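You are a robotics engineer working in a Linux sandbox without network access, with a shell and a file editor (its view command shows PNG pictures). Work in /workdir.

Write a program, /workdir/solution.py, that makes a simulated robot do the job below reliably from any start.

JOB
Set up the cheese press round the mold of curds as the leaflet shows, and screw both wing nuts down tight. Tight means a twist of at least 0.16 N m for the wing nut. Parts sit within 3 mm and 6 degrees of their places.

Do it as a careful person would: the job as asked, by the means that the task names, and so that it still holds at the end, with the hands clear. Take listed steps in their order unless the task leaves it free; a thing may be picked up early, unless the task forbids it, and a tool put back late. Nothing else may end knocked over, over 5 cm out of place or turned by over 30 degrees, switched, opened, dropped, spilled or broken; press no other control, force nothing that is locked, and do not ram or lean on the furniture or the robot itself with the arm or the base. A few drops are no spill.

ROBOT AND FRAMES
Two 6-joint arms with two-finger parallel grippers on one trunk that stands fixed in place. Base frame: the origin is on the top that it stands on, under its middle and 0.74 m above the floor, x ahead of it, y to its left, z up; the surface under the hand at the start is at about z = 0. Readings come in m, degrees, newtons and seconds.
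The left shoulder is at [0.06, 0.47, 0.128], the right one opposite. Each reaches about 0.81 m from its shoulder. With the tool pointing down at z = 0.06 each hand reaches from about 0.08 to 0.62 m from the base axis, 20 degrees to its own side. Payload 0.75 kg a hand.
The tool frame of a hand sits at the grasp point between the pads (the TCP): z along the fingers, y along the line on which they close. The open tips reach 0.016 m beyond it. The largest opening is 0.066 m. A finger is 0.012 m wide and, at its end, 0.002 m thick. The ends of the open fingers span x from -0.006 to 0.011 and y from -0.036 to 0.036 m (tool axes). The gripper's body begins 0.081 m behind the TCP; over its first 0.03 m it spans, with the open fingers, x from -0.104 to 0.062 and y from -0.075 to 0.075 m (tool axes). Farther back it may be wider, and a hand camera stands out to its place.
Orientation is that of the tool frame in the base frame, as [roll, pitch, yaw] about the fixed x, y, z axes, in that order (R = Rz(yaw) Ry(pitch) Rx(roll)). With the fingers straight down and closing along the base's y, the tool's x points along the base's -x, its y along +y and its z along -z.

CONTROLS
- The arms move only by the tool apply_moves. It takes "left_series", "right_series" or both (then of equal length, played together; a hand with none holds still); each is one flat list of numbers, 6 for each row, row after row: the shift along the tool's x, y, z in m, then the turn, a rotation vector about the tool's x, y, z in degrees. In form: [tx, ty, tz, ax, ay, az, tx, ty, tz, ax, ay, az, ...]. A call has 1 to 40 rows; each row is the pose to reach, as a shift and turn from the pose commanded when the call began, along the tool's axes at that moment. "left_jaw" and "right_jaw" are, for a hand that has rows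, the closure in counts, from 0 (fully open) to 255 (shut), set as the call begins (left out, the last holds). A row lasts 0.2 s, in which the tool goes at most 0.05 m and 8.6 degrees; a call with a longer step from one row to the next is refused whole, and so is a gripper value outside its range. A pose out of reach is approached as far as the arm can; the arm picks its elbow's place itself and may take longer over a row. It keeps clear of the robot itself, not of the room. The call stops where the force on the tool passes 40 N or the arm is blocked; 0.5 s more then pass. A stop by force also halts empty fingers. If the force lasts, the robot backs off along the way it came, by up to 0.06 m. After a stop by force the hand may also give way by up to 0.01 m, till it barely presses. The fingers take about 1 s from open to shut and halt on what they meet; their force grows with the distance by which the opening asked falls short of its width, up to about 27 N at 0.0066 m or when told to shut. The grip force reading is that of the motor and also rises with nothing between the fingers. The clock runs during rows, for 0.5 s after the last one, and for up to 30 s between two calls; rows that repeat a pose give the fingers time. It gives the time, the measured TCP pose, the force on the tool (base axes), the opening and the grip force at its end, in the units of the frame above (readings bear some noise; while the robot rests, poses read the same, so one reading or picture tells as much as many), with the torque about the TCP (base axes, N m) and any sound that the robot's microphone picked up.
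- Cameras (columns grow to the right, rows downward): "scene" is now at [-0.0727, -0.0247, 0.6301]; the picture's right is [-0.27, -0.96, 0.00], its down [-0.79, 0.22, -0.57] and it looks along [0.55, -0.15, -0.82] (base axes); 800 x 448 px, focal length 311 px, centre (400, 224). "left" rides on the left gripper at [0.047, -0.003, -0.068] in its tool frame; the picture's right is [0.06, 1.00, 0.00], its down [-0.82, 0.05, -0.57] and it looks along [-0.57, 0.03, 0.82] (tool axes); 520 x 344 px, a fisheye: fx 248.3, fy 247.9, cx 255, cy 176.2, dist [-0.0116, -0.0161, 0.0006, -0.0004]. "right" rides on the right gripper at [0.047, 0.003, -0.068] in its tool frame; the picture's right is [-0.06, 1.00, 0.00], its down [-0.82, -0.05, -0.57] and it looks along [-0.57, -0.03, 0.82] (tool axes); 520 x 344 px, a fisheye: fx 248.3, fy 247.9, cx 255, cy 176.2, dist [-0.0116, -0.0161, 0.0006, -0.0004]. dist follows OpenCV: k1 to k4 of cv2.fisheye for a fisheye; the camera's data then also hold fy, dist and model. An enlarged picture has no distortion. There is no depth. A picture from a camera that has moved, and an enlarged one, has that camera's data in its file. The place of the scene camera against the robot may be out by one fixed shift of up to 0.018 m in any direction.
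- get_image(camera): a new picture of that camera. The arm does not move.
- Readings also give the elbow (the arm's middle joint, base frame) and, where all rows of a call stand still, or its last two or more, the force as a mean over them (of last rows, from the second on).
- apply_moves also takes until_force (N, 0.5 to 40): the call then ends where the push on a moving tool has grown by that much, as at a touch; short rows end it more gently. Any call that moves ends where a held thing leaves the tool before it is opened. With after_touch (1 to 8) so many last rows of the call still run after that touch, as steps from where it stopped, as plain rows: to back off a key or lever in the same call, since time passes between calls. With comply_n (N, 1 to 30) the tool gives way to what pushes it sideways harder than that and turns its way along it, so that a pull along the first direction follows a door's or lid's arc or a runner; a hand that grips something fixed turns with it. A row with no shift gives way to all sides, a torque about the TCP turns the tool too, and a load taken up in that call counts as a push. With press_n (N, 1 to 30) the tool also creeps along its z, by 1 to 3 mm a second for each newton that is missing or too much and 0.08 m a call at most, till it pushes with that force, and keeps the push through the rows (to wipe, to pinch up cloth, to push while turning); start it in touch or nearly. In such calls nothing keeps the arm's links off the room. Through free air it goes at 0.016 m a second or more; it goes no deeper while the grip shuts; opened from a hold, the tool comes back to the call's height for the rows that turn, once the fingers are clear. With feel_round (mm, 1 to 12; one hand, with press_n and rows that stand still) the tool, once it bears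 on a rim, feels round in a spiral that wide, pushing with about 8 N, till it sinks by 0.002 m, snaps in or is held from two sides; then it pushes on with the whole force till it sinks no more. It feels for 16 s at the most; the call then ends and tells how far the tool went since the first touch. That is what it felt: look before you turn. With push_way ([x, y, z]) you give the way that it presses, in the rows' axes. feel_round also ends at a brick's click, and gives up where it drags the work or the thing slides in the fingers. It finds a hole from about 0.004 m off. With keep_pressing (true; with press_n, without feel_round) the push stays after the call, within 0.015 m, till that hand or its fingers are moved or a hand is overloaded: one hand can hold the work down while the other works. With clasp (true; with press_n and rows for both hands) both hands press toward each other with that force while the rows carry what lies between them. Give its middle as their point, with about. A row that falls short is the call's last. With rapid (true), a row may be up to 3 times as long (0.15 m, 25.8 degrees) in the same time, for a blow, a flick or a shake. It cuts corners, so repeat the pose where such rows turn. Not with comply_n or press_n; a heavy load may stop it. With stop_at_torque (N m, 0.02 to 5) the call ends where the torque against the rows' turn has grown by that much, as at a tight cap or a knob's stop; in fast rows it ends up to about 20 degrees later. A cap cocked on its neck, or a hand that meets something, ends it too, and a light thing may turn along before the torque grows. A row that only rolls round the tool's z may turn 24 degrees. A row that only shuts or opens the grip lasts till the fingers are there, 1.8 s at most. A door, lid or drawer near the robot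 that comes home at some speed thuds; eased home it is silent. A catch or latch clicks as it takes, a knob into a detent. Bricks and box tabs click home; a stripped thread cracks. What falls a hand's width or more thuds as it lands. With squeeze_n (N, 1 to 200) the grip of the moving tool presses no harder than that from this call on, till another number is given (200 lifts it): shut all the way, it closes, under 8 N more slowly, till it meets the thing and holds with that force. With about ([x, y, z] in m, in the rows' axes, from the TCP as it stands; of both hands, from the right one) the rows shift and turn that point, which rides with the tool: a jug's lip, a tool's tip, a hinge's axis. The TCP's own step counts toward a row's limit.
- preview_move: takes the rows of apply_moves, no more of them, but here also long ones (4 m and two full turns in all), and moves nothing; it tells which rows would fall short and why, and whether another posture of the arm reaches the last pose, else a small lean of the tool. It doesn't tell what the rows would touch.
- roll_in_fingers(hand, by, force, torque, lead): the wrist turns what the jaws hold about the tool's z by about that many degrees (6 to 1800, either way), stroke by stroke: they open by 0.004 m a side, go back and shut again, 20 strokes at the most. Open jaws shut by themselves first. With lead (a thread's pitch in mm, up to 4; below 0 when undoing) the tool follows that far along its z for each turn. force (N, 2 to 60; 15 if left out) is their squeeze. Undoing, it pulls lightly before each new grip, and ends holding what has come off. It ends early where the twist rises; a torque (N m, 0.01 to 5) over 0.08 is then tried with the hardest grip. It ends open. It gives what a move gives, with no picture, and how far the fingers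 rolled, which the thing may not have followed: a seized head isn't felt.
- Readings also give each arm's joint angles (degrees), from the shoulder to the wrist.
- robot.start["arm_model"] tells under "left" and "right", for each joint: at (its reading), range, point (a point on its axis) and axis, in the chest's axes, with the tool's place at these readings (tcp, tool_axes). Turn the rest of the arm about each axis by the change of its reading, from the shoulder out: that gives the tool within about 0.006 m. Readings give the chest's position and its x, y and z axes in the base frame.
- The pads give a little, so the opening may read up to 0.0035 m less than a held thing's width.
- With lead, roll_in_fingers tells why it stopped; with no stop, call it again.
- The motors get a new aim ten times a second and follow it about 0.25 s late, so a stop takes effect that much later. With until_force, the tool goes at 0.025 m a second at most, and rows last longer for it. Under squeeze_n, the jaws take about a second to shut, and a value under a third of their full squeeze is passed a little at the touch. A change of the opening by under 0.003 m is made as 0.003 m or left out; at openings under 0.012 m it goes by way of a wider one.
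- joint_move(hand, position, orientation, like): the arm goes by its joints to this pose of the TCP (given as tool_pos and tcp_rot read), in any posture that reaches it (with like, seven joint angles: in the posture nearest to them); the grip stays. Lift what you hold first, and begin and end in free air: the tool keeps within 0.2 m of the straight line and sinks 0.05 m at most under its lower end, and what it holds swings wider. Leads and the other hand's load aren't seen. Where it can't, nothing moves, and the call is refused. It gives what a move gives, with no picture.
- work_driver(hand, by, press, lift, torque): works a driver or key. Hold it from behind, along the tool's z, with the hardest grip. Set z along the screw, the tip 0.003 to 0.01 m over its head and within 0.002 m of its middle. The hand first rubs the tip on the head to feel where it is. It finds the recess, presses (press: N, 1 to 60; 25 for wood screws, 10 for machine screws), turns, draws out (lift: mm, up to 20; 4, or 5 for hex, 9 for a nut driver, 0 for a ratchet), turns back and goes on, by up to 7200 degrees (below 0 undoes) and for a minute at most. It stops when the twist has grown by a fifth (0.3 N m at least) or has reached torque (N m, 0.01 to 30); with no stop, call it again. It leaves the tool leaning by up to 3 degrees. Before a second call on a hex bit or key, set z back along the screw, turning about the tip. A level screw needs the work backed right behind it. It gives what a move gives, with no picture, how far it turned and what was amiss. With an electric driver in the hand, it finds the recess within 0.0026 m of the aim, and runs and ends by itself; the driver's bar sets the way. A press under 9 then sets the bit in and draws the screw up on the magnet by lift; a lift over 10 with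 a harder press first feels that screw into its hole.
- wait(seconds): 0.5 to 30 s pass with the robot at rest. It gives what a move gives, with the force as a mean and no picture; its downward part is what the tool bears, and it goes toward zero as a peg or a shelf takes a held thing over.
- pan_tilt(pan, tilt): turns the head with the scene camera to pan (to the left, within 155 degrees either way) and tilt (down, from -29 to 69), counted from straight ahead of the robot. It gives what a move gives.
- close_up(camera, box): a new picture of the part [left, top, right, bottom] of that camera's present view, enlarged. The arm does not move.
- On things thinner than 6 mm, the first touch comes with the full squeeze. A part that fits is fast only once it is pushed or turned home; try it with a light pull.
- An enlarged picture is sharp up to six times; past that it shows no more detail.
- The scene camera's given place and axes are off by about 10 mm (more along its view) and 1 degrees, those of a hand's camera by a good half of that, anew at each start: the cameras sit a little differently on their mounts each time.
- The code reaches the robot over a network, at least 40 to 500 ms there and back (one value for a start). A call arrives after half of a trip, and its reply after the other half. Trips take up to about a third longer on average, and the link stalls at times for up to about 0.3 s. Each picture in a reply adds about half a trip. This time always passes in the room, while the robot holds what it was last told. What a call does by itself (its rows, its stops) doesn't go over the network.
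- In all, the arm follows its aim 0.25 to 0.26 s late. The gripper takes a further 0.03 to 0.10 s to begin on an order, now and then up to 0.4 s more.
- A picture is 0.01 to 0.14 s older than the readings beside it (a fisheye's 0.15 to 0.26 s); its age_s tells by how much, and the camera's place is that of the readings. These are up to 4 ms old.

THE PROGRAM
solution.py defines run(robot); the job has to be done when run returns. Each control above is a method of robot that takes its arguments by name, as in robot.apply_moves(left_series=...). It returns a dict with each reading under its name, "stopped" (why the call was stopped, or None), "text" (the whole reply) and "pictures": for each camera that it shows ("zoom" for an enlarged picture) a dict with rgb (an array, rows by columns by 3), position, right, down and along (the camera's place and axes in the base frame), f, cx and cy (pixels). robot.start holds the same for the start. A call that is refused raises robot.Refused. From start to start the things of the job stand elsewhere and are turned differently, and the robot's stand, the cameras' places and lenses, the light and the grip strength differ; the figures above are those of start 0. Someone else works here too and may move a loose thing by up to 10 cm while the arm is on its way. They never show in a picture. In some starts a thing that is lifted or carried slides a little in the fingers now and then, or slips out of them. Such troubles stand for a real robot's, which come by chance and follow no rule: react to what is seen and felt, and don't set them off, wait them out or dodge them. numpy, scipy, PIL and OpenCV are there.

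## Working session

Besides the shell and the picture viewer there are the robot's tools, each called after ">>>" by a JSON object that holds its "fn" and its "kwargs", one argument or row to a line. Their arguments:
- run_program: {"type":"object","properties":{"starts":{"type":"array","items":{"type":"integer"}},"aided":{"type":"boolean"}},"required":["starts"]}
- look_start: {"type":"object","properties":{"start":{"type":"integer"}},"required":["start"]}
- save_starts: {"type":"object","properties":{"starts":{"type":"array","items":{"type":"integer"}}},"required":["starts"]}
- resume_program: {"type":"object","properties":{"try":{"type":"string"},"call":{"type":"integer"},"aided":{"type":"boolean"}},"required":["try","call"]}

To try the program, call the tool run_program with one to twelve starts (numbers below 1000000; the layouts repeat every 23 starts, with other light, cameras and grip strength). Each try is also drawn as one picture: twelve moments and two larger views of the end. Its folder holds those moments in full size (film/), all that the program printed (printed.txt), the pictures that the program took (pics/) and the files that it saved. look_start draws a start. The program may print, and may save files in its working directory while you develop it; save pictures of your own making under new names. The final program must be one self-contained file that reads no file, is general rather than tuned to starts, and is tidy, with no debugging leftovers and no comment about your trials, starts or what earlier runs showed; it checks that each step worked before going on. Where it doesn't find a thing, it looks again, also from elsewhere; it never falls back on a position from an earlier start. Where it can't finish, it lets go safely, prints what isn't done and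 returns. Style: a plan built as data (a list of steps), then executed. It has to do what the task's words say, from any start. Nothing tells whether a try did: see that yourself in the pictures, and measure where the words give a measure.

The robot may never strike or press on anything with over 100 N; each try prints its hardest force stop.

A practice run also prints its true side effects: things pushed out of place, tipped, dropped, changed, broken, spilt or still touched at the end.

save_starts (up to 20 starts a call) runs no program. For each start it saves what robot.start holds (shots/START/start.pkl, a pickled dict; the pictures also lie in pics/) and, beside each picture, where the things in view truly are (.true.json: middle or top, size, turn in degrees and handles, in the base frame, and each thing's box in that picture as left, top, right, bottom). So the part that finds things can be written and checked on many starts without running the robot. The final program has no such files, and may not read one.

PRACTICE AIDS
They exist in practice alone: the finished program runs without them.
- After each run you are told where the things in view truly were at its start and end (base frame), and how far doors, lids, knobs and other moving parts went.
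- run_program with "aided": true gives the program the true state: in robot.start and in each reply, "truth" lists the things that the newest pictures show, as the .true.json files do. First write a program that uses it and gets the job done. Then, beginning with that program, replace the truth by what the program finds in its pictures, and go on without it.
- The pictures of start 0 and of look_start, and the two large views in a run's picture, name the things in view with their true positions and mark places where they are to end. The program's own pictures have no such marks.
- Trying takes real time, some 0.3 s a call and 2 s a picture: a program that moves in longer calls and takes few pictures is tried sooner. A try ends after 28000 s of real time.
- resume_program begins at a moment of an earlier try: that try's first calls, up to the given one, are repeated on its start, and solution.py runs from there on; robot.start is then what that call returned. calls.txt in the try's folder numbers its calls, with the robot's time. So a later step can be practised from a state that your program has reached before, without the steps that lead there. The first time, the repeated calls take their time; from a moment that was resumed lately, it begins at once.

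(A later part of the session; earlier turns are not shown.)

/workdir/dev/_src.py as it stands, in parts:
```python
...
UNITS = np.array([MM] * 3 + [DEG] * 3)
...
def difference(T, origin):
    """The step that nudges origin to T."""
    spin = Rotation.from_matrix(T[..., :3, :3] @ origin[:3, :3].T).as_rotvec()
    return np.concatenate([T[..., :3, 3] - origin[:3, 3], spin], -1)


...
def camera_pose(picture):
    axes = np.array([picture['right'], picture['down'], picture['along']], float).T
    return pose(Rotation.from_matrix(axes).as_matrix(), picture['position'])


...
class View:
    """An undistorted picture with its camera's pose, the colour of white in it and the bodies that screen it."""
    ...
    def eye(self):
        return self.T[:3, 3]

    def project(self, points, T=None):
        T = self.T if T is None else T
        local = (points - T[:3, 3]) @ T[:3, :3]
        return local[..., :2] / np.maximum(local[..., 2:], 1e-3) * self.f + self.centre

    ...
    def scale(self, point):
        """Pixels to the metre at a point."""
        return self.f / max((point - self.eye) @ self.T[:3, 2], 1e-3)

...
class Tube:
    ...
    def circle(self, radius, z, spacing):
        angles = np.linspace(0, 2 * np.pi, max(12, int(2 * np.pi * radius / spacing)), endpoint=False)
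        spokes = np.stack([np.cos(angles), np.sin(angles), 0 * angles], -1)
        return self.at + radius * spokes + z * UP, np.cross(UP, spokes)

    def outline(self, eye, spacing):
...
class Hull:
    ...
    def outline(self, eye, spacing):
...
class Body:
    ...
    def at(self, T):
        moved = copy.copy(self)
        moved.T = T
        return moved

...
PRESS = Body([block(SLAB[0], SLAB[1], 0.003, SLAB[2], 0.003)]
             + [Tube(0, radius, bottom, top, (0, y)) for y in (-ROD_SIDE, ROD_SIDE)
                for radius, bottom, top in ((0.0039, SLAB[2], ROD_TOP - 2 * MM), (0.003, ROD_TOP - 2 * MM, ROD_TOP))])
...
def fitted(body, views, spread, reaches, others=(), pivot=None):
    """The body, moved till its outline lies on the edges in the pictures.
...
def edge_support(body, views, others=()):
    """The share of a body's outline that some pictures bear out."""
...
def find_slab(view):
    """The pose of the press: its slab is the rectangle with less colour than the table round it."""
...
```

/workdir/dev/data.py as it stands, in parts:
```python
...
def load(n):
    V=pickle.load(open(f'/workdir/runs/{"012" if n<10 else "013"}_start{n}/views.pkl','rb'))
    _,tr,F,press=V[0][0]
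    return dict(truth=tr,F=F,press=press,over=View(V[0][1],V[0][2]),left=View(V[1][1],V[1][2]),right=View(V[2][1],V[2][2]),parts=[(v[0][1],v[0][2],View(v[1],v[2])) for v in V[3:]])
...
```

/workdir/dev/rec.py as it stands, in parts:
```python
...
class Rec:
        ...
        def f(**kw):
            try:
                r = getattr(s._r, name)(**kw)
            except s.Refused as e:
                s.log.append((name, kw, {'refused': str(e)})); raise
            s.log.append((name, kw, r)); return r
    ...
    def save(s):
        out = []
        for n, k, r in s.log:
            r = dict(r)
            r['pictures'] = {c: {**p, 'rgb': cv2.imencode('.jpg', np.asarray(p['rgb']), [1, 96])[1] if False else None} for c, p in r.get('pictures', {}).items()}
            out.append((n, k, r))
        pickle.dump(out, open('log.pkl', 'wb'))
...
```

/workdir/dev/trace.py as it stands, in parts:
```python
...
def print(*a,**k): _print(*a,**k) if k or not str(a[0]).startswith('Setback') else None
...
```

```bash
cd /workdir && awk '/STEP cross bar/,0' runs/042_start460019/trace.txt | cut -c1-190 | head -90
```

```text
[435] STEP cross bar t 961.6
[440]  seen bar 0.92 [ 441.81 -239.7    19.1 ] tilt 0.7 roll -1 
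[440]  move right cost 1.70 width 36 open 52 gripcost 0.20 lean 19 20 to [300.78  61.41 148.92] 0 0.3 s 
[447] SETBACK the right arm was stopped: stopped in row 8 (right hand): the held thing left the tool; the commanded pose is now the measured one ['persist', 'mount', 'take', 'lift', 'rise_by
[453] found 2 views 8 s {'bar': [[301, 61, 159]], 'collar': [[190, -277, 16], [184, -370, 6]], 'nut': [[228, -195, 19], [237, -412, 9]]}
[457]  seen bar 0.25 [300.54  60.59 158.41] tilt 2.4 roll 1 
[461] found 2 views 14 s {'bar': [[446, -243, 20]], 'collar': [[190, -277, 16], [184, -370, 6]], 'nut': [[228, -195, 19], [237, -412, 9]]}
[465]  seen bar 0.86 [ 444.23 -237.74   18.69] tilt 2.0 roll -1 
[465]  move right cost 2.01 width 36 open 52 gripcost 0.20 lean 14 15 to [300.78  61.41 148.92] 0 0.4 s 
[476]   held bar 0.79 [ 3.  -1.3 -3.6 -0.6 -0.   0.1] gap 35.7 
[482]   held bar 0.39 [-1.4 -0.6 -5.3  3.4  2.2  0.2] gap 35.3 
[482]   held bar 0.56 [ 3.1 -1.2  1.8 -1.7 -0.6  0.1] gap 35.3 
[482]   held bar 0.74 [-8.9 -0.5  1.4  1.3  0.1 -0.8] gap 35.3 
[490]   lowered [300.8  61.3 195.4] -> [299.5  59.1 187.8] left 40.9 [0.7, -0.9, 7.6] 
[493]   held bar 0.76 [-0.4  0.1  0.3  0.3  0.4 -0.1] gap 35.3 
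[501]   lowered [300.7  62.  195.3] -> [300.8  61.  187.4] left 40.5 [6.1, 12.9, 13.4] 
[505]   held bar 0.77 [ 0.   0.  -0.2  0.2  0.3  0. ] gap 35.3 
[511]   align 6 calls [ 0.5  0.5  1.8  0.1 -0.  -0.2]
[516]   lowered [301.4  61.3 196.8] -> [299.9  59.6 187.4] left 40.5 [3.1, 6.3, 10.1] 
[519]   held bar 0.76 [-0.2  0.   0.2 -0.1  0.4 -0. ] gap 35.3 
[525]   align 6 calls [ 0.7 -0.4  0.8  0.1  0.1 -0.2]
[530]   lowered [300.8  60.6 195.8] -> [299.6  60.6 187.2] left 40.3 [4.8, 9.2, 12.3] 
[533]   held bar 0.78 [-0.4 -0.  -0.3  0.   0.6 -0. ] gap 35.3 
[542]   lowered [302.1  62.  195. ] -> [301.7  59.8 187.6] left 40.7 [5.3, 9.3, 14.1] 
[545]   held bar 0.78 [0.2 0.1 0.  0.  0.5 0. ] gap 35.3 
[551]   lowered [299.6  60.6 194.3] -> [298.5  59.4 187.5] left 40.6 [3.7, 6.6, 13.6] 
[554]   held bar 0.75 [-0.   0.1  0.1  0.1  0.6 -0.1] gap 35.3 
[563]   lowered [302.6  62.3 194.4] -> [301.2  60.6 191.1] left 44.1 [0.3, -0.5, 9.8] 
[563] SETBACK the part does not go into its place ['main', 'persist', 'mount', 'insert']
[595] found 2 views 14 s {'bar': [[444, -245, 20]], 'collar': [[190, -277, 16], [184, -370, 6]], 'nut': [[228, -195, 19], [237, -412, 9]]}
[599]  seen bar 0.91 [ 441.8  -238.48   18.74] tilt 1.9 roll -0 
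[599]  move right cost 2.11 width 36 open 52 gripcost 0.20 lean 20 20 to [300.78  61.41 148.92] 0 0.4 s 
[608]   held bar 0.76 [-0.9 -0.9 -1.1  0.9  0.4  0.2] gap 35.3 
[613]   held bar 0.80 [ 3.7 -0.3  1.8 -1.3 -1.8 -0.6] gap 35.3 
[619]   lowered [301.2  61.5 195.5] -> [300.4  60.9 191. ] left 44.1 [1.7, 2.3, 12.5] 
[622]   held bar 0.73 [ 0.2 -0.2  0.5 -0.4 -1.6 -0.2] gap 35.3 
[628]   align 6 calls [ 0.7 -0.6  0.7 -0.1 -0.1  0.1]
[632]   lowered [301.5  61.  195.7] -> [300.3  61.9 190.4] left 43.5 [1.5, 0.9, 13.6] 
[635]   held bar 0.73 [-0.6 -0.5  1.1 -0.2 -1.   0.1] gap 35.3 
[641]   lowered [301.6  61.8 195.5] -> [299.7  60.6 188.9] left 42.0 [-1.2, -2.1, 8.9] 
[644]   held bar 0.72 [ 0.5  0.  -0.2  0.  -0.9 -0. ] gap 35.3 
[650]   align 6 calls [-0.2  1.4  1.4  0.5 -0.3 -0. ]
[654]   lowered [300.3  62.4 196.5] -> [299.5  60.8 189.4] left 42.4 [0.6, 2.3, 12.5] 
[657]   held bar 0.73 [ 0.1  0.1 -0.3 -0.1 -0.9 -0. ] gap 35.3 
[663]   lowered [303.   61.2 195. ] -> [304.   61.8 189.2] left 42.3 [1.7, 3.3, 9.6] 
[666]   held bar 0.70 [ 0.3 -0.  -0.  -0.1 -1.2 -0. ] gap 35.3 
[675]   lowered [302.3  62.1 195.2] -> [301.2  62.6 189.3] left 42.4 [1.0, -0.7, 10.2] 
[678]   held bar 0.70 [ 0.1 -0.1  0.1 -0.  -1.1 -0.1] gap 35.3 
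[684]   lowered [302.7  59.2 195.2] -> [303.2  59.3 189.1] left 42.2 [0.3, 0.7, 10.7] 
[684] SETBACK the part does not go into its place ['main', 'persist', 'mount', 'insert']
[721] found 2 views 12 s {'bar': [[444, -241, 20]], 'collar': [[190, -277, 16], [184, -370, 6]], 'nut': [[228, -195, 19], [237, -412, 9]]}
[725]  seen bar 0.92 [ 441.62 -234.79   20.75] tilt 1.3 roll -1 
[725]  move right cost 1.84 width 36 open 52 gripcost 0.20 lean 21 20 to [300.78  61.41 148.92] 0 0.2 s 
[728] SETBACK the part has been moved ['persist', 'mount', 'take', 'check_unmoved']
[728]    
[733] found 2 views 12 s {'bar': [[444, -241, 20]], 'collar': [[190, -277, 16], [184, -370, 6]], 'nut': [[228, -195, 19], [237, -412, 9]]}
[737]  seen bar 0.91 [ 441.36 -234.47   20.26] tilt 1.3 roll -1 
[737]  move right cost 2.63 width 36 open 52 gripcost 0.20 lean 24 25 to [300.78  61.41 148.92] 0 0.2 s 
[746]   held bar 0.80 [ 4.2 -0.3 -1.   1.3 -1.  -1.4] gap 35.3 
[750]   held bar 0.55 [ 2.7  0.8  0.8  4.9 -0.2 -1.9] gap 35.3 
[750]   held bar 0.71 [-8.4  0.9  0.5 -1.3 -0.4  0.9] gap 35.3 
[756]   align 6 calls [-0.4  0.1 -0.3 -0.  -0.1 -0.2]
[761]   lowered [300.5  61.5 194.7] -> [300.8  60.5 187.4] left 40.5 [0.5, 0.8, 9.7] 
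[764]   held bar 0.76 [-0.5  0.1  0.2  0.2  0.5 -0. ] gap 35.3 
[773]   lowered [300.6  61.8 194.1] -> [299.5  60.7 187.2] left 40.3 [3.6, 5.3, 14.0] 
[776]   held bar 0.76 [ 0.1  0.1  0.3  0.1  0.5 -0. ] gap 35.3 
[782]   align 6 calls [ 0.2 -0.2 -0.2 -0.3  0.2 -0.1]
[788]   lowered [300.5  61.  194.7] -> [300.   60.3 187.2] left 40.3 [0.4, -0.1, 9.9] 
[791]   held bar 0.79 [-0.3  0.  -0.5  0.3  0.4 -0.1] gap 35.3 
[799]   lowered [300.2  59.7 195.8] -> [299.3  59.5 187.6] left 40.7 [1.4, 3.7, 13.4] 
[802]   held bar 0.78 [0.  0.1 0.5 0.  0.5 0. ] gap 35.3 
[808]   align 6 calls [ 0.1 -1.4  0.6 -0.2  0.1 -0.1]
[814]   lowered [300.3  60.7 195.5] -> [299.4  61.4 187.1] left 40.2 [0.3, -0.1, 9.5] 
[817]   held bar 0.78 [-0.1  0.1 -0.3  0.3  0.1 -0.1] gap 35.3 
[824]   lowered [300.8  59.8 194.9] -> [299.5  58.9 187.2] left 40.3 [2.7, 1.0, 12.4] 
[827]   held bar 0.80 [-0.3  0.  -0.1  0.1  0.2 -0. ] gap 35.3 
[833]   align 6 calls [-0.1  0.7 -0.4 -0.   0.1  0.1]
[838]   lowered [299.8  64.4 194.6] -> [299.4  64.1 187.4] left 40.4 [5.5, 7.9, 13.1] 
[838] SETBACK the part does not go into its place ['main', 'persist', 'mount', 'insert']
[875] found 2 views 13 s {'bar': [[442, -238, 20]], 'collar': [[190, -277, 16], [184, -370, 6]], 'nut': [[228, -194, 19], [237, -412, 9]]}
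[879]  seen bar 0.93 [ 439.48 -231.19   20.62] tilt 1.1 roll 1 
[879]  move right cost 3.13 width 36 open 52 gripcost 0.20 lean 19 20 to [300.78  61.41 148.92] 0 0.3 s 
[889]   held bar 0.78 [-3.5 -1.8 -1.3 -1.   0.4 -0.9] gap 35.3 
[895]   held bar 0.63 [ 0.5 -0.6  3.9  1.   0.6  0.3] gap 35.3 
[895]   held bar 0.66 [ 2.1 -0.1 -2.2  0.9  0.4  0.5] gap 35.3 
[895]   held bar 0.59 [ 5.4  0.2 -8.1  2.  -0.5  1. ] gap 35.3 
[895]   held bar 0.37 [-1.   2.7  2.2 -7.1 -0.8 -2.3] gap 35.3 
[895]   held bar 0.35 [ 1.1  3.  -0.8 -2.3  0.1 -0.5] gap 35.3 
[901]   align 6 calls [ 0.5 -0.1  1.3  0.  -0.1  0.2]
[918]   lowered [301.3  61.3 196.3] -> [301.4  62.1 147.2] left 0.2 [1.2, -0.3, 6.7] 
```

```bash
cd /workdir && awk '/STEP cross bar/,0' runs/042_start460019/trace.txt | cut -c1-170 | sed -n '91,175p'; head -8 runs/042_start460019/trace.txt | cut -c1-250; grep "PRESS MOVED" runs/042_start460019/trace.txt
```

```text
[925]  seen bar 0.83 [302.82  61.92 158.02] tilt 1.5 roll -0 
[925]  move left cost 1.52 width 36 open 52 gripcost 0.20 lean 1 0 to [300.78  61.41 148.92] 0 0.6 s 
[938]   held bar 0.83 [ 4.1 -1.5 -2.5 -1.3 -1.1 -0.4] gap 35.3 
[941]   held bar 0.86 [-0.1 -0.   0.2  0.1 -0.   0. ] gap 35.3 
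[946]   lowered [301.3  61.1 195.1] -> [300.6  61.7 192. ] left 45.0 [5.1, -8.4, 15.0] 
[949]   held bar 0.84 [ 0.4  0.1 -0.3  0.4 -0.6 -0.1] gap 35.3 
[953]   lowered [301.3  61.2 195.2] -> [300.1  61.6 192.2] left 45.3 [3.0, -5.0, 11.9] 
[956]   held bar 0.86 [ 0.2  0.   0.   0.4 -0.8 -0. ] gap 35.3 
[962]   align 6 calls [ 0.4 -0.1 -0.5  0.2  0.1 -0. ]
[965]   lowered [301.4  60.8 194.5] -> [300.2  61.9 192.2] left 45.3 [7.5, -11.6, 14.5] 
[968]   held bar 0.84 [-0.1  0.1 -0.3  0.2 -0.5 -0. ] gap 35.3 
[975]   lowered [301.5  62.5 195.4] -> [301.3  62.8 192.5] left 45.6 [0.4, -0.2, 9.6] 
[978]   held bar 0.87 [ 0.  -0.   0.3  0.1 -0.5 -0. ] gap 35.3 
[984]   align 6 calls [ 0.3 -0.2  1.  -0.1 -0.1  0.1]
[988]   lowered [301.5  60.4 196. ] -> [300.2  62.2 191.9] left 44.9 [3.9, -7.2, 13.4] 
[991]   held bar 0.85 [-0.2 -0.  -0.2  0.  -0.8 -0. ] gap 35.3 
[997]   align 6 calls [-0.2 -0.1  0.5  0.1 -0.  -0.1]
[1015]   lowered [302.1  62.3 195.5] -> [302.   64.4 151.1] left 4.2 [0.0, 2.8, 14.9] 
[1022]  seen bar 0.88 [302.12  62.45 158.56] tilt 0.7 roll 1 
[1022] STEP right collar t 1966.7
[1027]  seen collar 0.58 [ 191.1  -271.18   23.88] tilt 2.4 roll 2 
[1027]  move right cost 1.43 width 22 open 36 gripcost 0.40 lean 2 0 to [301.03 -38.59 168.56] 0 3.6 s 
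[1037]   held collar 0.82 [ 0.5 -1.6 -0.2  0.7  1.3  0.2] gap 20.6 
[1040]   held collar 0.78 [ 0.  -1.   2.7 -3.   0.7  0.1] gap 19.9 
[1047]   lowered [301.1 -38.7 196.6] -> [300.8 -38.7 192.2] left 23.6 [2.8, 5.7, 13.8] 
[1049]   held collar 0.76 [-0.2  0.   0.   0.3  0.5 -0. ] gap 19.9 
[1052]   lowered [300.4 -38.7 194. ] -> [300.5 -38.4 192.2] left 23.6 [1.4, 4.2, 13.6] 
[1054]   held collar 0.75 [-0.   0.1 -0.   0.2  0.1 -0. ] gap 19.9 
[1058]   lowered [301.5 -37.5 194.1] -> [303.1 -39.5 190.7] left 22.1 [5.0, 7.3, 13.9] 
[1060]   held collar 0.79 [ 0.9 -0.1 -0.1 -0.1 -4.6  0.1] gap 19.9 
[1065]   lowered [300.4 -37.3 195.4] -> [299.9 -38.8 192. ] left 23.5 [1.0, 2.7, 9.6] 
[1067]   held collar 0.81 [-0.   0.   0.   0.1  0.   0. ] gap 19.9 
[1072]   lowered [299.9 -39.9 194.8] -> [300.2 -39.9 191.7] left 23.2 [2.0, 2.0, 10.5] 
[1074]   held collar 0.81 [ 0.   0.1 -0.   0.1 -0.1  0. ] gap 19.9 
[1078]   lowered [301.7 -38.1 195.6] -> [302.7 -38.7 191.6] left 23.1 [3.1, 4.4, 13.6] 
[1080]   held collar 0.81 [-0.   0.   0.   0.1  0.1  0. ] gap 19.9 
[1085]   lowered [300.6 -38.  194.8] -> [299.6 -39.9 191.7] left 23.2 [2.7, 4.3, 15.1] 
[1085] SETBACK the part does not go into its place ['main', 'persist', 'mount', 'insert']
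[1088] SETBACK the right arm was stopped: stopped in row 14 (right hand): the held thing left the tool; the commanded pose is now the measured one ['persist', 'recover', 
[1094] found 2 views 7 s {'collar': [[301, -39, 176], [184, -370, 6]], 'nut': [[228, -195, 19], [237, -412, 9]]}
[1099]  seen collar 0.52 [313.15 -52.51 165.62] tilt 88.0 roll -0 
[1103] found 2 views 7 s {'collar': [[184, -370, 6], [111, -318, 12]], 'nut': [[228, -195, 19], [237, -412, 9]]}
[1107]  seen collar 0.55 [ 182.37 -355.54   24.58] tilt 1.5 roll -1 
[1112]  seen collar 0.52 [311.83 -48.98 171.  ] tilt 75.5 roll 2 
[1131] found 8 views 8 s {'collar': [[162, -349, 6], [101, -306, 11]]}
[1135]  seen collar 0.35 [ 183.84 -356.08   25.08] tilt 1.5 roll 1 
[1139] found 2 views 7 s {'collar': [[111, -317, 12], [184, -370, 6]], 'nut': [[228, -195, 19], [237, -412, 9]]}
[1143]  seen collar -0.08 [ 113.49 -311.34   19.73] tilt 18.3 roll -3 
[1163] found 8 views 6 s {'collar': [[182, -357, 22], [113, -309, 12]]}
[1167]  seen collar 0.52 [ 182.72 -355.71   24.51] tilt 1.6 roll 1 
[1167] SETBACK the collar is not found ['main', 'persist', 'mount', 'locate']
[1172] found 2 views 7 s {'collar': [[184, -370, 6], [111, -318, 12]], 'nut': [[228, -195, 19], [237, -412, 9]]}
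[1176]  seen collar 0.25 [ 182.77 -355.51   25.91] tilt 1.1 roll 1 
[1180] found 2 views 7 s {'collar': [[111, -318, 12], [277, 116, 44]], 'nut': [[228, -195, 19], [237, -412, 9]]}
[1184]  seen collar 0.30 [ 113.79 -316.63   14.97] tilt 58.1 roll -7 
[1188]  seen collar 0.49 [306.99 -50.92 178.2 ] tilt 87.9 roll -3 
[1207] found 8 views 6 s {'collar': [[161, -373, 6], [389, 192, 12]]}
[1211]  seen collar 0.36 [ 178.39 -360.46   19.14] tilt 39.8 roll -0 
[1215] found 2 views 6 s {'collar': [[282, 119, 44], [184, -370, 6]], 'nut': [[228, -195, 19], [237, -412, 9]]}
[1221]  seen collar 0.52 [274.12 116.17  59.33] tilt 88.3 roll 2 
[1241] found 8 views 5 s {'collar': [[164, -349, 6], [369, -438, 12]]}
[1245]  seen collar 0.51 [ 183.4  -356.01   23.7 ] tilt 4.4 roll -3 
[1245] SETBACK the collar is not found ['main', 'persist', 'mount', 'locate']
[1250] found 2 views 6 s {'collar': [[184, -370, 6], [527, -36, 12]], 'nut': [[228, -195, 19], [237, -412, 9]]}
[1254]  seen collar 0.66 [ 182.52 -355.38   22.88] tilt 3.0 roll 3 
[1258]  move right cost 1.66 width 22 open 36 gripcost 0.40 lean 3 0 to [301.03 -38.59 168.56] 0 4.0 s 
[1261] SETBACK the part has been moved ['persist', 'mount', 'take', 'check_unmoved']
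[1261]    
[1266] found 2 views 6 s {'collar': [[184, -370, 6], [111, -318, 12]], 'nut': [[228, -195, 19], [237, -412, 9]]}
[1270]  seen collar 0.70 [ 181.73 -354.88   21.88] tilt 2.0 roll -1 
[1275]  move right cost 1.86 width 22 open 36 gripcost 0.40 lean 2 0 to [301.03 -38.59 168.56] 0 4.9 s 
[1279] SETBACK the part has been moved ['persist', 'mount', 'take', 'check_unmoved']
[1279]    
[1284] found 2 views 7 s {'collar': [[184, -370, 6], [527, -36, 12]], 'nut': [[228, -195, 19], [237, -412, 9]]}
[1288]  seen collar 0.70 [ 181.47 -355.91   21.15] tilt 2.8 roll 1 
[1294]  move right cost 1.99 width 22 open 36 gripcost 0.40 lean 9 7 to [301.03 -38.59 168.56] 0 4.9 s 
[1298] SETBACK the part has been moved ['persist', 'mount', 'take', 'check_unmoved']
[1298]    
[1303] found 2 views 7 s {'collar': [[184, -370, 6], [527, -36, 12]], 'nut': [[228, -195, 19], [237, -412, 9]]}
[1307]  seen collar 0.63 [ 181.88 -355.65   23.7 ] tilt 1.6 roll -1 
[1313]  move right cost 1.92 width 22 open 36 gripcost 0.40 lean 9 7 to [301.03 -38.59 168.56] 0 5.1 s 
[1321]   held collar 0.81 [-0.6 -0.8 -1.7  1.1  3.  -0.1] gap 20.3 
[1324]   held collar 0.86 [ 0.5  0.  -0.2  0.1 -1.3 -0. ] gap 20.3 
[1334]   lowered [300.8 -38.4 196.1] -> [300.3 -38.6 190.1] left 21.6 [3.0, 4.6, 8.4] 
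[1336]   held collar 0.96 [  2.   -0.4  -0.4  -2.2 -10.5  -0.7] gap 19.9 
[0] STEP calibrating the arms t 0.0
[31] calib left 9 1.40 [-1.01 -0.53  0.34  1.22  0.21  0.19]
[34] calib left 10 1.43 [-0.82 -0.68  0.29  1.18  0.21  0.43]
[55] calib right 9 1.58 [-0.26  2.23 -1.27  0.89  1.13  0.49]
[57] calib right 10 1.89 [-0.12  2.07 -1.1   0.86  0.97  0.59]
[58] STEP finding the parts t 126.2
[61] found 2 views 21 s {'pan': [[192, 298, 21]], 'mold': [[448, 397, 52]], 'follower': [[326, -184, 25]], 'pusher': [[268, -424, 21]], 'bar': [[444, -245, 20]], 'collar': [[190, -277, 16], [184, -371, 6]], 'nut': [[228, -195, 19], [523, -48, 9]]}
[61] STEP drip pan t 126.2
```

```bash
cd /workdir && ls runs/042_start460019 | grep -E "_(476|482|493|613)_" ; ls runs/042_start483021 | grep -E "_(305|375|388)_"; cat dev/mont.py
```

```text
v078_476_held_bar.jpg
v079_476_held_bar.jpg
v080_482_held_bar.jpg
v081_482_held_bar.jpg
v082_482_held_bar.jpg
v083_482_held_bar.jpg
v084_482_held_bar.jpg
v085_482_held_bar.jpg
v086_493_held_bar.jpg
v087_493_held_bar.jpg
v104_613_held_bar.jpg
v105_613_held_bar.jpg
v046_305_seen_collar.jpg
v047_305_seen_collar.jpg
v060_375_seen_collar.jpg
v061_375_seen_collar.jpg
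v066_388_seen_collar.jpg
v067_388_seen_collar.jpg
import sys
from PIL import Image, ImageDraw
def mont(files,out,cols=3,w=520,labels=None):
    ims=[Image.open(f).convert('RGB') if isinstance(f,str) else Image.fromarray(f) for f in files]
    ims=[i.resize((w,int(i.height*w/i.width)),Image.LANCZOS) if i.width!=w else i for i in ims]
    rows=[ims[i:i+cols] for i in range(0,len(ims),cols)]
    H=sum(max(i.height for i in r) for r in rows)
    M=Image.new('RGB',(w*min(cols,len(ims)),H)); y=0;k=0
    d=ImageDraw.Draw(M)
    for r in rows:
        for j,i in enumerate(r):
            M.paste(i,(j*w,y))
            lab=labels[k] if labels else (files[k].split('/')[-1][:-4] if isinstance(files[k],str) else str(k))
            d.rectangle((j*w,y,j*w+6*len(lab)+4,y+12),fill=(0,0,0)); d.text((j*w+2,y),lab,fill=(255,255,0)); k+=1
        y+=max(i.height for i in r)
    M.save(out)
if __name__=='__main__':
    mont(sys.argv[4:],sys.argv[1],int(sys.argv[2]),int(sys.argv[3]))
```

```bash
cd /workdir && grep -h "calib .* 10 " runs/03[6-9]*/trace.txt runs/042*/trace.txt | awk '{print $3,$5}' | sort -k2 -n | awk '{a[NR]=$2} END {print a[1],a[int(NR/4)],a[int(NR/2)],a[int(NR*.75)],a[int(NR*.9)],a[NR-2],a[NR-1],a[NR], NR}'; cd runs/042_start460019; python3 ../../dev/mont.py ../../dev/sheet.png 2 760 v078* v079* v086* v087* v*_1027_* ; cat ../../src/g_calibrate.py
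```

```text
0.24 0.36 0.44 0.51 0.59 0.70 1.43 1.89 102


# ---------------------------------------------------------------- calibration

GRAIN = 0.8 * MM
ARM_SPREAD = np.array([15 * MM, 15 * MM, 2 * MM, 0.25 * DEG, 0.25 * DEG, 0]
                      + [3 * DEG] * 6 + [8 * MM] * 3 + [0.7 * DEG] * 3)


def paleness(rgb):
    return np.log(rgb.min(-1) + 10) - 0.7 * np.log(rgb.max(-1) + 10)


def find_leaflet(view, press):
    """The leaflet, which leans behind the press and has less colour than the table beside it."""
    foot, ys = press @ shift(0.24), np.arange(-0.4, 0.4, 2 * MM)
    sheet = view.from_above(foot @ turn('y', -60 * DEG), np.arange(0.01, 0.08, 2 * MM), ys)
    rims = np.concatenate([-np.ones(12), np.ones(12), np.zeros(186), np.ones(12), -np.ones(12)])
    merit = np.convolve(np.percentile(paleness(sheet), 70, axis=0), rims, 'valid')
    T = foot @ shift(y=ys[merit.argmax() + len(rims) // 2])
    return fitted(LEAFLET.at(T), [view], [8, 5, 0.01, 0.01, 0.01, 2], (10, 6, 4, 3), pivot=T)


def find_slab(view):
    """The pose of the press: its slab is the rectangle with less colour than the table round it."""
    xs, ys = np.arange(-0.35, 0.35, 2 * MM), np.arange(-0.45, 0.45, 2 * MM)
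    best = []
    for yaw in np.arange(-30, 31, 3) * DEG:
        T = shift(0.33, 0, SLAB[2]) @ turn('z', yaw)
        pale = paleness(view.from_above(T, xs, ys))
        rows, columns = np.round(SLAB[:2] / (2 * MM)).astype(int)
        inside = cv2.blur(pale, (columns, rows))
        sides = [np.roll(cv2.blur(pale, size), way * offset, axis) for way in (-1, 1)
                 for size, offset, axis in (((columns, 8), rows // 2 + 12, 0), ((8, rows), columns // 2 + 6, 1))]
        merit = inside - 0.5 * np.max(sides, 0) - 0.5 * np.mean(sides, 0)
        merit *= (np.abs(xs[:, None]) < 0.13) & (np.abs(ys) < 0.2)
        i, j = np.unravel_index(merit.argmax(), merit.shape)
        best.append((merit[i, j], T @ shift(xs[i], ys[j], -SLAB[2])))
    return max(best, key=lambda found: found[0])[1]


def slab_top(view, press):
    """The top of the slab as a picture shows it, spread out flat."""
    xs, ys = (np.arange(-count, count + 1) * GRAIN for count in (SLAB[:2] / 2 / GRAIN).astype(int) - 4)
    return view.from_above(press @ shift(z=SLAB[2]), xs, ys)


def marble_sightings(T, marble, view, reach):
    """Where a picture shows patches of the slab's veins, which marble holds as seen from above."""
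    top, border, half = T @ shift(z=SLAB[2]), int(reach / GRAIN) + 2, 18 if reach > 5 * MM else 11
    xs, ys = ((np.arange(-border, count + border) - count // 2) * GRAIN for count in marble.shape)
    seen = view.from_above(top, xs, ys).mean(-1)
    points, found = [], []
    for i, j in itertools.product(*(np.arange(half, count - half, 20) for count in marble.shape)):
        patch = marble[i - half:i + half + 1, j - half:j + half + 1]
        window = seen[i - half:i + half + 1 + 2 * border, j - half:j + half + 1 + 2 * border]
        match = cv2.matchTemplate(window, patch, cv2.TM_CCOEFF_NORMED)
        a, b = np.unravel_index(match.argmax(), match.shape)
        if match[a, b] > 0.7 and 0 < min(a, b) and max(a, b) < 2 * border:
            points.append([xs[i + border], ys[j + border], 0])
            found.append([xs[i + a] + GRAIN * peak(*match[a - 1:a + 2, b]),
                          ys[j + b] + GRAIN * peak(*match[a, b - 1:b + 2]), 0])
    if len(points) < 6:
        raise Setback('the hand camera does not see the slab')
    points, pixels = carry(top, points), view.project(carry(top, found))
    return [(view, points, pixels, np.tile(normal, (len(points), 1)), np.full(len(points), 4.0))
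            for normal in np.eye(2)]


def camera_by_press(view, press, marble):
    """The true pose of a hand's camera, and the matrix that weighs the press's misplacement as seen by it."""
    def gather(T, reach):
        edges = edge_sightings(PRESS.at(T), view, reach) if reach < 2 * MM else []
        return marble_sightings(T, marble, view, max(reach, 2 * MM)) + edges
    T, information = settle(press, [0.03] * 3 + [0.1] * 3, gather, np.array([45, 15, 4, 2, 1, 1]) * MM)
    spread = inverse(information) + np.diag([0.2 * MM] * 3 + [0.05 * DEG] * 3) ** 2
    return press @ inverse(T) @ view.T, np.linalg.cholesky(inverse(spread)).T


def with_errors(arm, errors):
    """An arm's linkage and its camera's mount, given the errors of its shoulder, joints and mount."""
    linkage = Linkage(nudged(arm.given.shoulder, errors[:6]), arm.links, errors[6:12])
    return linkage, arm.given_mount @ nudged(np.eye(4), errors[12:])


def camera_model(arm, q, errors):
    linkage, mount = with_errors(arm, errors)
    return linkage.forward(q) @ mount


def telling_poses(arm, press, obstacles, count):
    """Joint angles from which the hand's camera sees the slab, chosen to tell the arm's errors apart."""
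    q = viewpoints(arm, carry(press, SLAB[2] * UP), 0.25, obstacles, 0.05, np.random.default_rng(0))
    plain = inverse(camera_model(arm, q, 0 * ARM_SPREAD))
    slopes = np.stack([difference(inverse(press) @ camera_model(arm, q, errors) @ plain @ press, np.eye(4))
                       for errors in np.diag(ARM_SPREAD / 100)], -1) * 100
    slopes = slopes / np.array([0.3 * MM] * 3 + [0.1 * DEG] * 3)[:, None]
    gains, information, chosen = np.swapaxes(slopes, 1, 2) @ slopes, np.eye(len(ARM_SPREAD)), []
    for _ in range(count):
        chosen.append(np.linalg.slogdet(information + gains)[1].argmax())
        information = information + gains[chosen[-1]]
        gains[chosen[-1]] = 0
    return sorted(q[chosen], key=lambda angles: angles[5] * arm.outward)


def adjust_arm(arm, press, sights):
    """Sets an arm's errors so as to explain its sights of the press. Returns what is left unexplained."""
    q, cameras, weights = (np.array(column) for column in zip(*sights))

    def misses(scaled):
        misplaced = difference(camera_model(arm, q, scaled * ARM_SPREAD) @ inverse(cameras) @ press, press)
        return np.concatenate([scaled, np.einsum('nij,nj->ni', weights, misplaced).ravel()])

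    result = least_squares(misses, least_squares(misses, 0 * ARM_SPREAD).x, loss='soft_l1', f_scale=2)
    linkage, arm.mount = with_errors(arm, result.x * ARM_SPREAD)
    arm.shoulder, arm.offsets = linkage.shoulder, linkage.offsets
    return np.median(np.abs(result.fun))
```

View /workdir/dev/sheet.png

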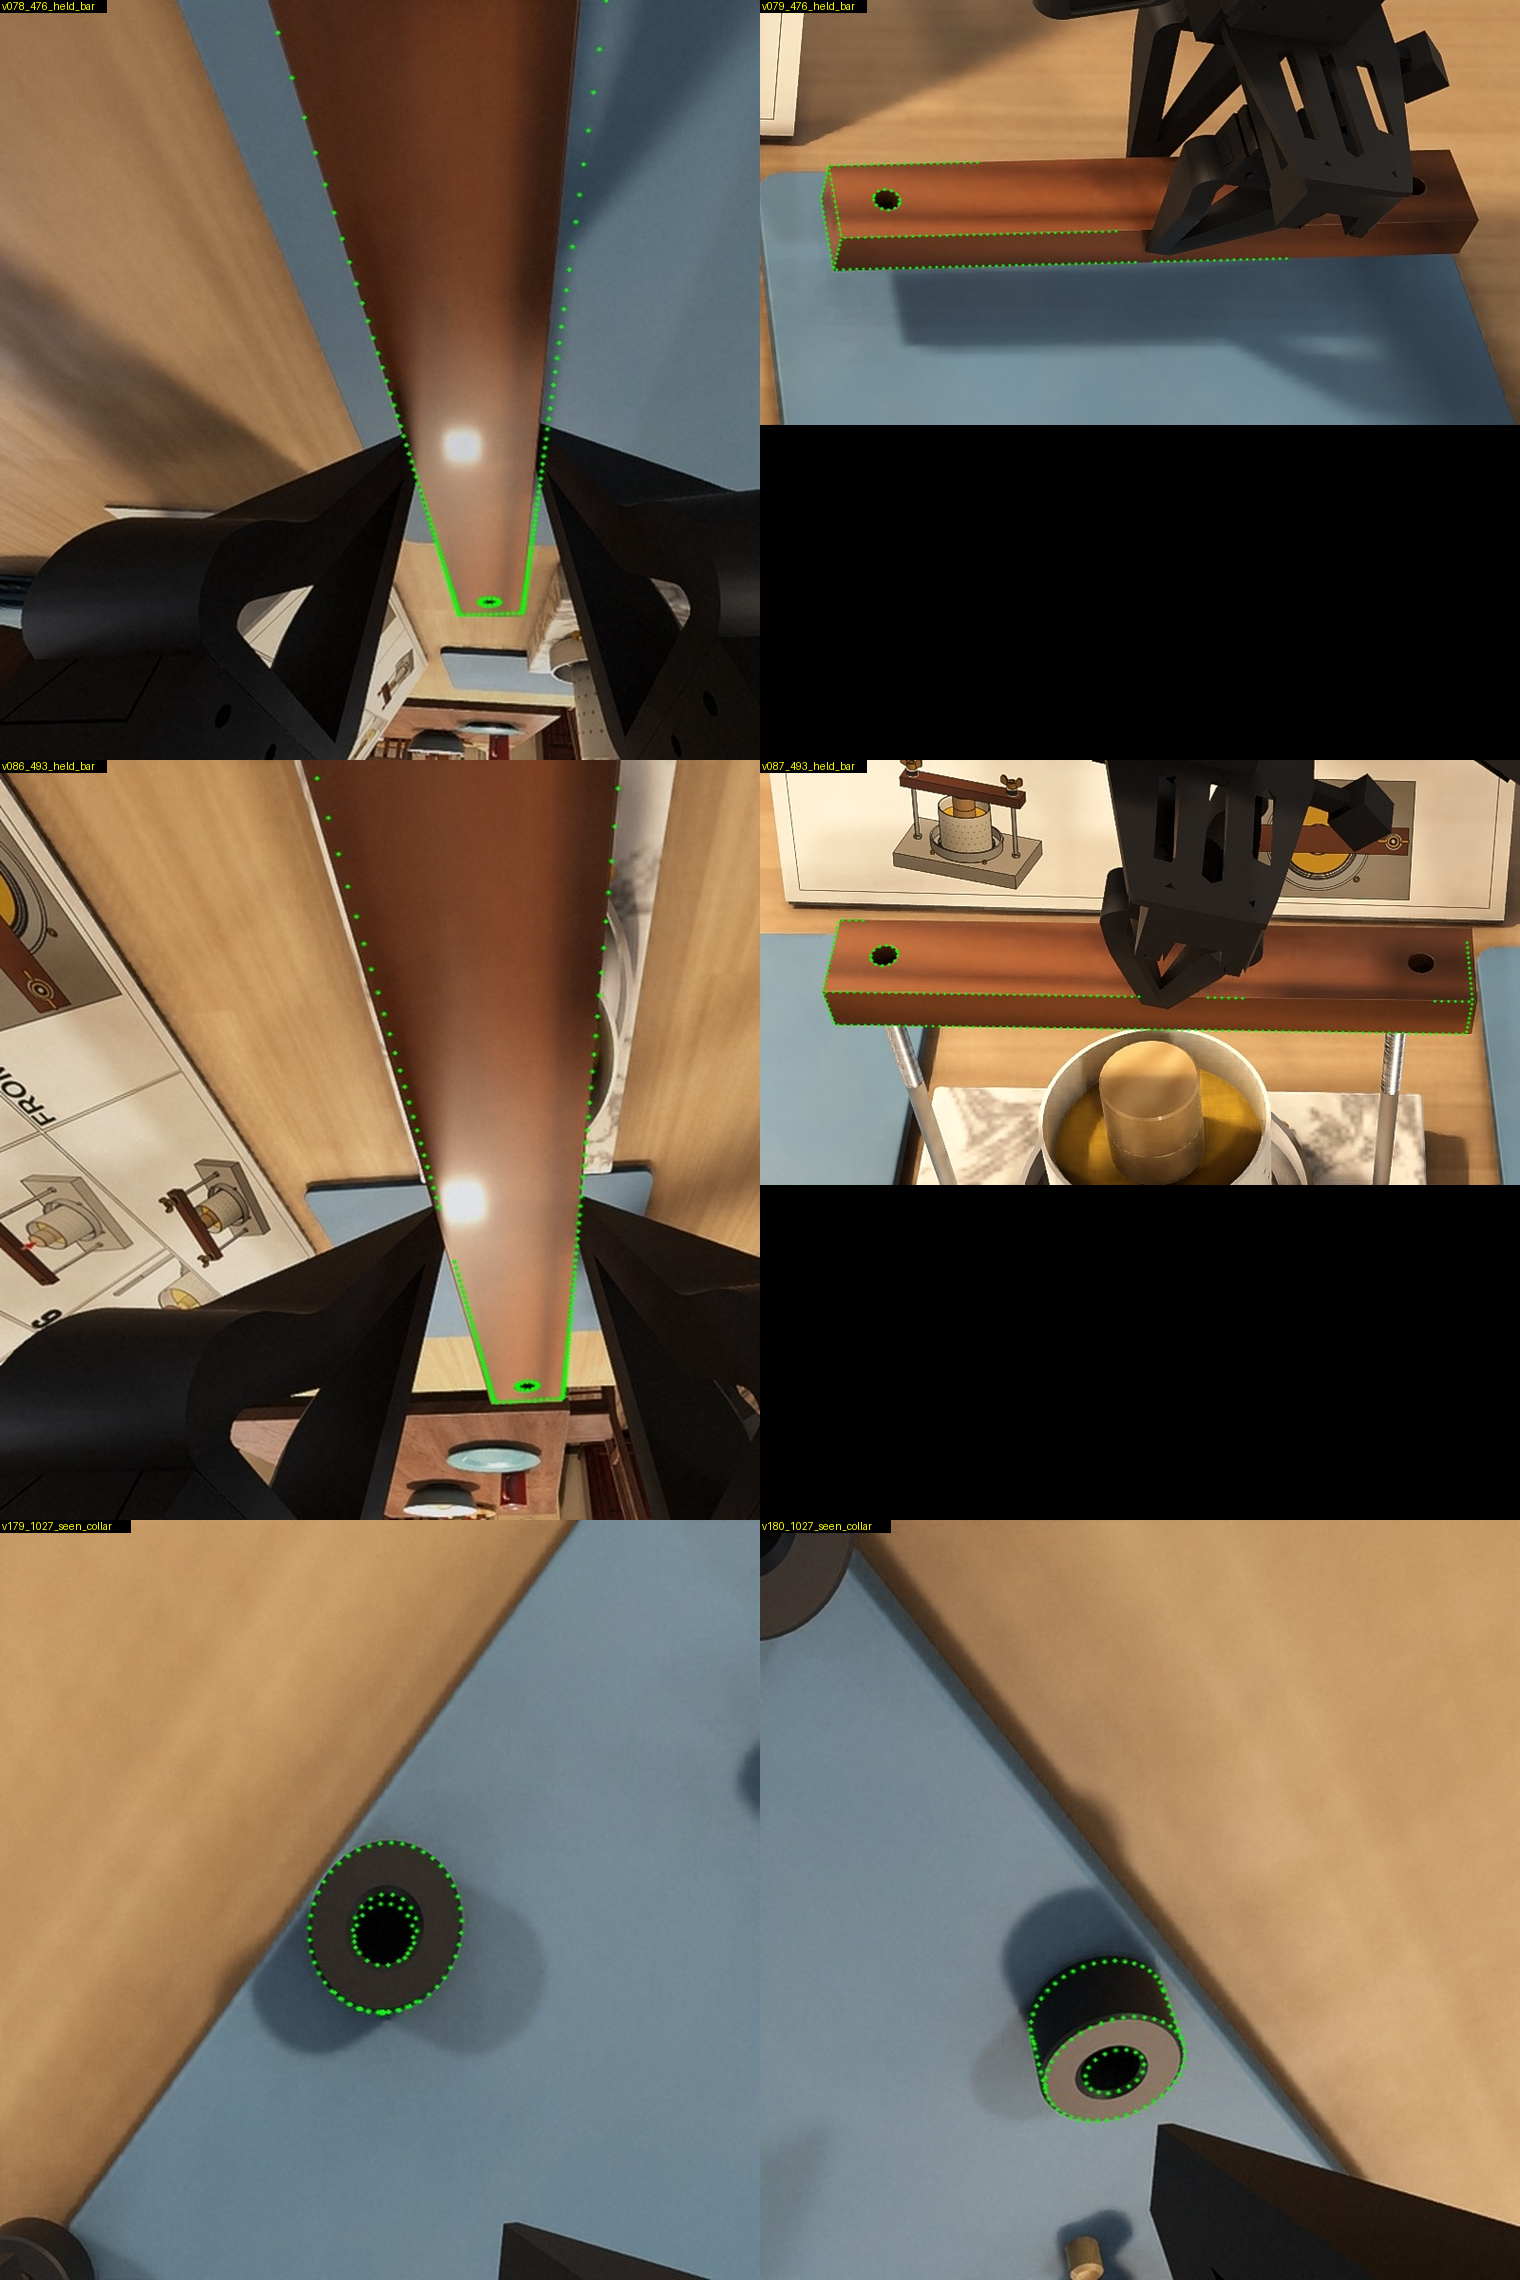

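```bash
cd /workdir/dev && cat rec.py; cat > t81.py <<'E'
from data import *
import sys
L=pickle.load(open('/workdir/runs/042_start460019/log.pkl','rb'))
for i,(n,k,r) in enumerate(L[:14]): print(i,n,{a:b for a,b in k.items() if 'series' not in a},list(r.get('pictures',{})),[list(p) for p in r.get('pictures',{}).values()][:1])
E
python3 t81.py; ls ../runs/042_start460019/pics | head -12; ls ../runs/042_start460019/pics | wc -l
```

```text
# ---- dev recorder
import pickle, time as _time, traceback
class Rec:
    def __init__(s, robot):
        s._r = robot; s.start = robot.start; s.Refused = robot.Refused; s.log = [('start', {}, robot.start)]
    def __getattr__(s, name):
        def f(**kw):
            try:
                r = getattr(s._r, name)(**kw)
            except s.Refused as e:
                s.log.append((name, kw, {'refused': str(e)})); raise
            s.log.append((name, kw, r)); return r
        return f
    def save(s):
        out = []
        for n, k, r in s.log:
            r = dict(r)
            r['pictures'] = {c: {**p, 'rgb': cv2.imencode('.jpg', np.asarray(p['rgb']), [1, 96])[1] if False else None} for c, p in r.get('pictures', {}).items()}
            out.append((n, k, r))
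        pickle.dump(out, open('log.pkl', 'wb'))
def run(robot):
    np.set_printoptions(precision=2, suppress=True, linewidth=170)
    rec = Rec(robot)
    try:
        main(rec)
    except Exception:
        print(traceback.format_exc())
    finally:
        rec.save()
0 start {} ['scene', 'right', 'left'] [['position', 'right', 'down', 'along', 'f', 'cx', 'cy', 'age_s', 'rgb']]
1 apply_moves {} [] []
2 apply_moves {} [] []
3 apply_moves {} [] []
4 apply_moves {} [] []
5 pan_tilt {'pan': 0, 'tilt': 55} [] []
6 get_image {'camera': 'scene'} ['scene'] [['position', 'right', 'down', 'along', 'f', 'cx', 'cy', 'age_s', 'rgb']]
7 close_up {'camera': 'scene', 'box': [251, 137, 466, 312]} ['zoom'] [['position', 'right', 'down', 'along', 'f', 'cx', 'cy', 'age_s', 'rgb']]
8 apply_moves {} [] []
9 close_up {'camera': 'left', 'box': [167, 0, 364, 240]} ['zoom'] [['position', 'right', 'down', 'along', 'f', 'cx', 'cy', 'age_s', 'rgb']]
10 apply_moves {} [] []
11 apply_moves {} [] []
12 close_up {'camera': 'left', 'box': [156, 0, 455, 128]} ['zoom'] [['position', 'right', 'down', 'along', 'f', 'cx', 'cy', 'age_s', 'rgb']]
13 apply_moves {} [] []
000_left.json
000_left.png
000_right.json
000_right.png
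000_scene.json
000_scene.png
007_scene.json
007_scene.png
008_zoom.json
008_zoom.png
011_zoom.json
011_zoom.png
832
```

```bash
cd /workdir/dev && cat > pics.py <<'E'
from data import *
def pic(f):
    j=json.load(open(f[:-4]+'.json')); j['rgb']=np.asarray(Image.open(f).convert('RGB')); return j
def first_two(run):
    fs=sorted(glob.glob(f'/workdir/runs/{run}/pics/*.png'),key=lambda f:int(f.split('/')[-1].split('_')[0]))
    fs=[f for f in fs if not f.split('/')[-1].startswith('000')]
    return pic(fs[0]),pic(fs[1]),fs
def draw(view,rgb,body,col=(0,255,0),k=2):
    im=cv2.resize(np.asarray(rgb,np.uint8),None,fx=k,fy=k,interpolation=cv2.INTER_CUBIC)
    for b,col in body:
        P,_=b.outline(view.eye,5/view.scale(b.centre))
        for u in (view.project(P)+.5)*k-.5: cv2.circle(im,tuple(np.round(u*16).astype(int).tolist()),18,col,-1,cv2.LINE_AA,4)
    return im
E
cat > t81.py <<'E'
from pics import *
o,z,fs=first_two('042_start460019'); print({k:v for k,v in z.items() if k!='rgb'})
over=View(o,camera_pose(o)); p0=PRESS.at(find_slab(over)); view=View(z,over.T)
p=fitted(p0,[view],[30,30,15,1.5,1.5,5],(12,8,5,3,2,1,1),pivot=p0.T)
print(difference(p0.T,np.eye(4))/UNITS,difference(p.T,np.eye(4))/UNITS,edge_support(p,[view]))
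Image.fromarray(draw(view,z['rgb'],[(p0,(255,0,0)),(p,(0,255,0))])).save('sheet.png')
E
python3 t81.py
```

```text
{'position': [-0.0689, 0.0001, 0.6305], 'right': [0.0016, -1.0, 0.0], 'down': [-0.819, -0.0013, -0.5738], 'along': [0.5738, 0.0009, -0.819], 'f': 940.0, 'cx': 506.2, 'cy': 222.7, 'age_s': 0.035}
[292.67  52.02   0.     0.     0.    -3.  ] [300.78  61.41 -18.88   2.01   0.     0.14] 0.6236567195630038
```

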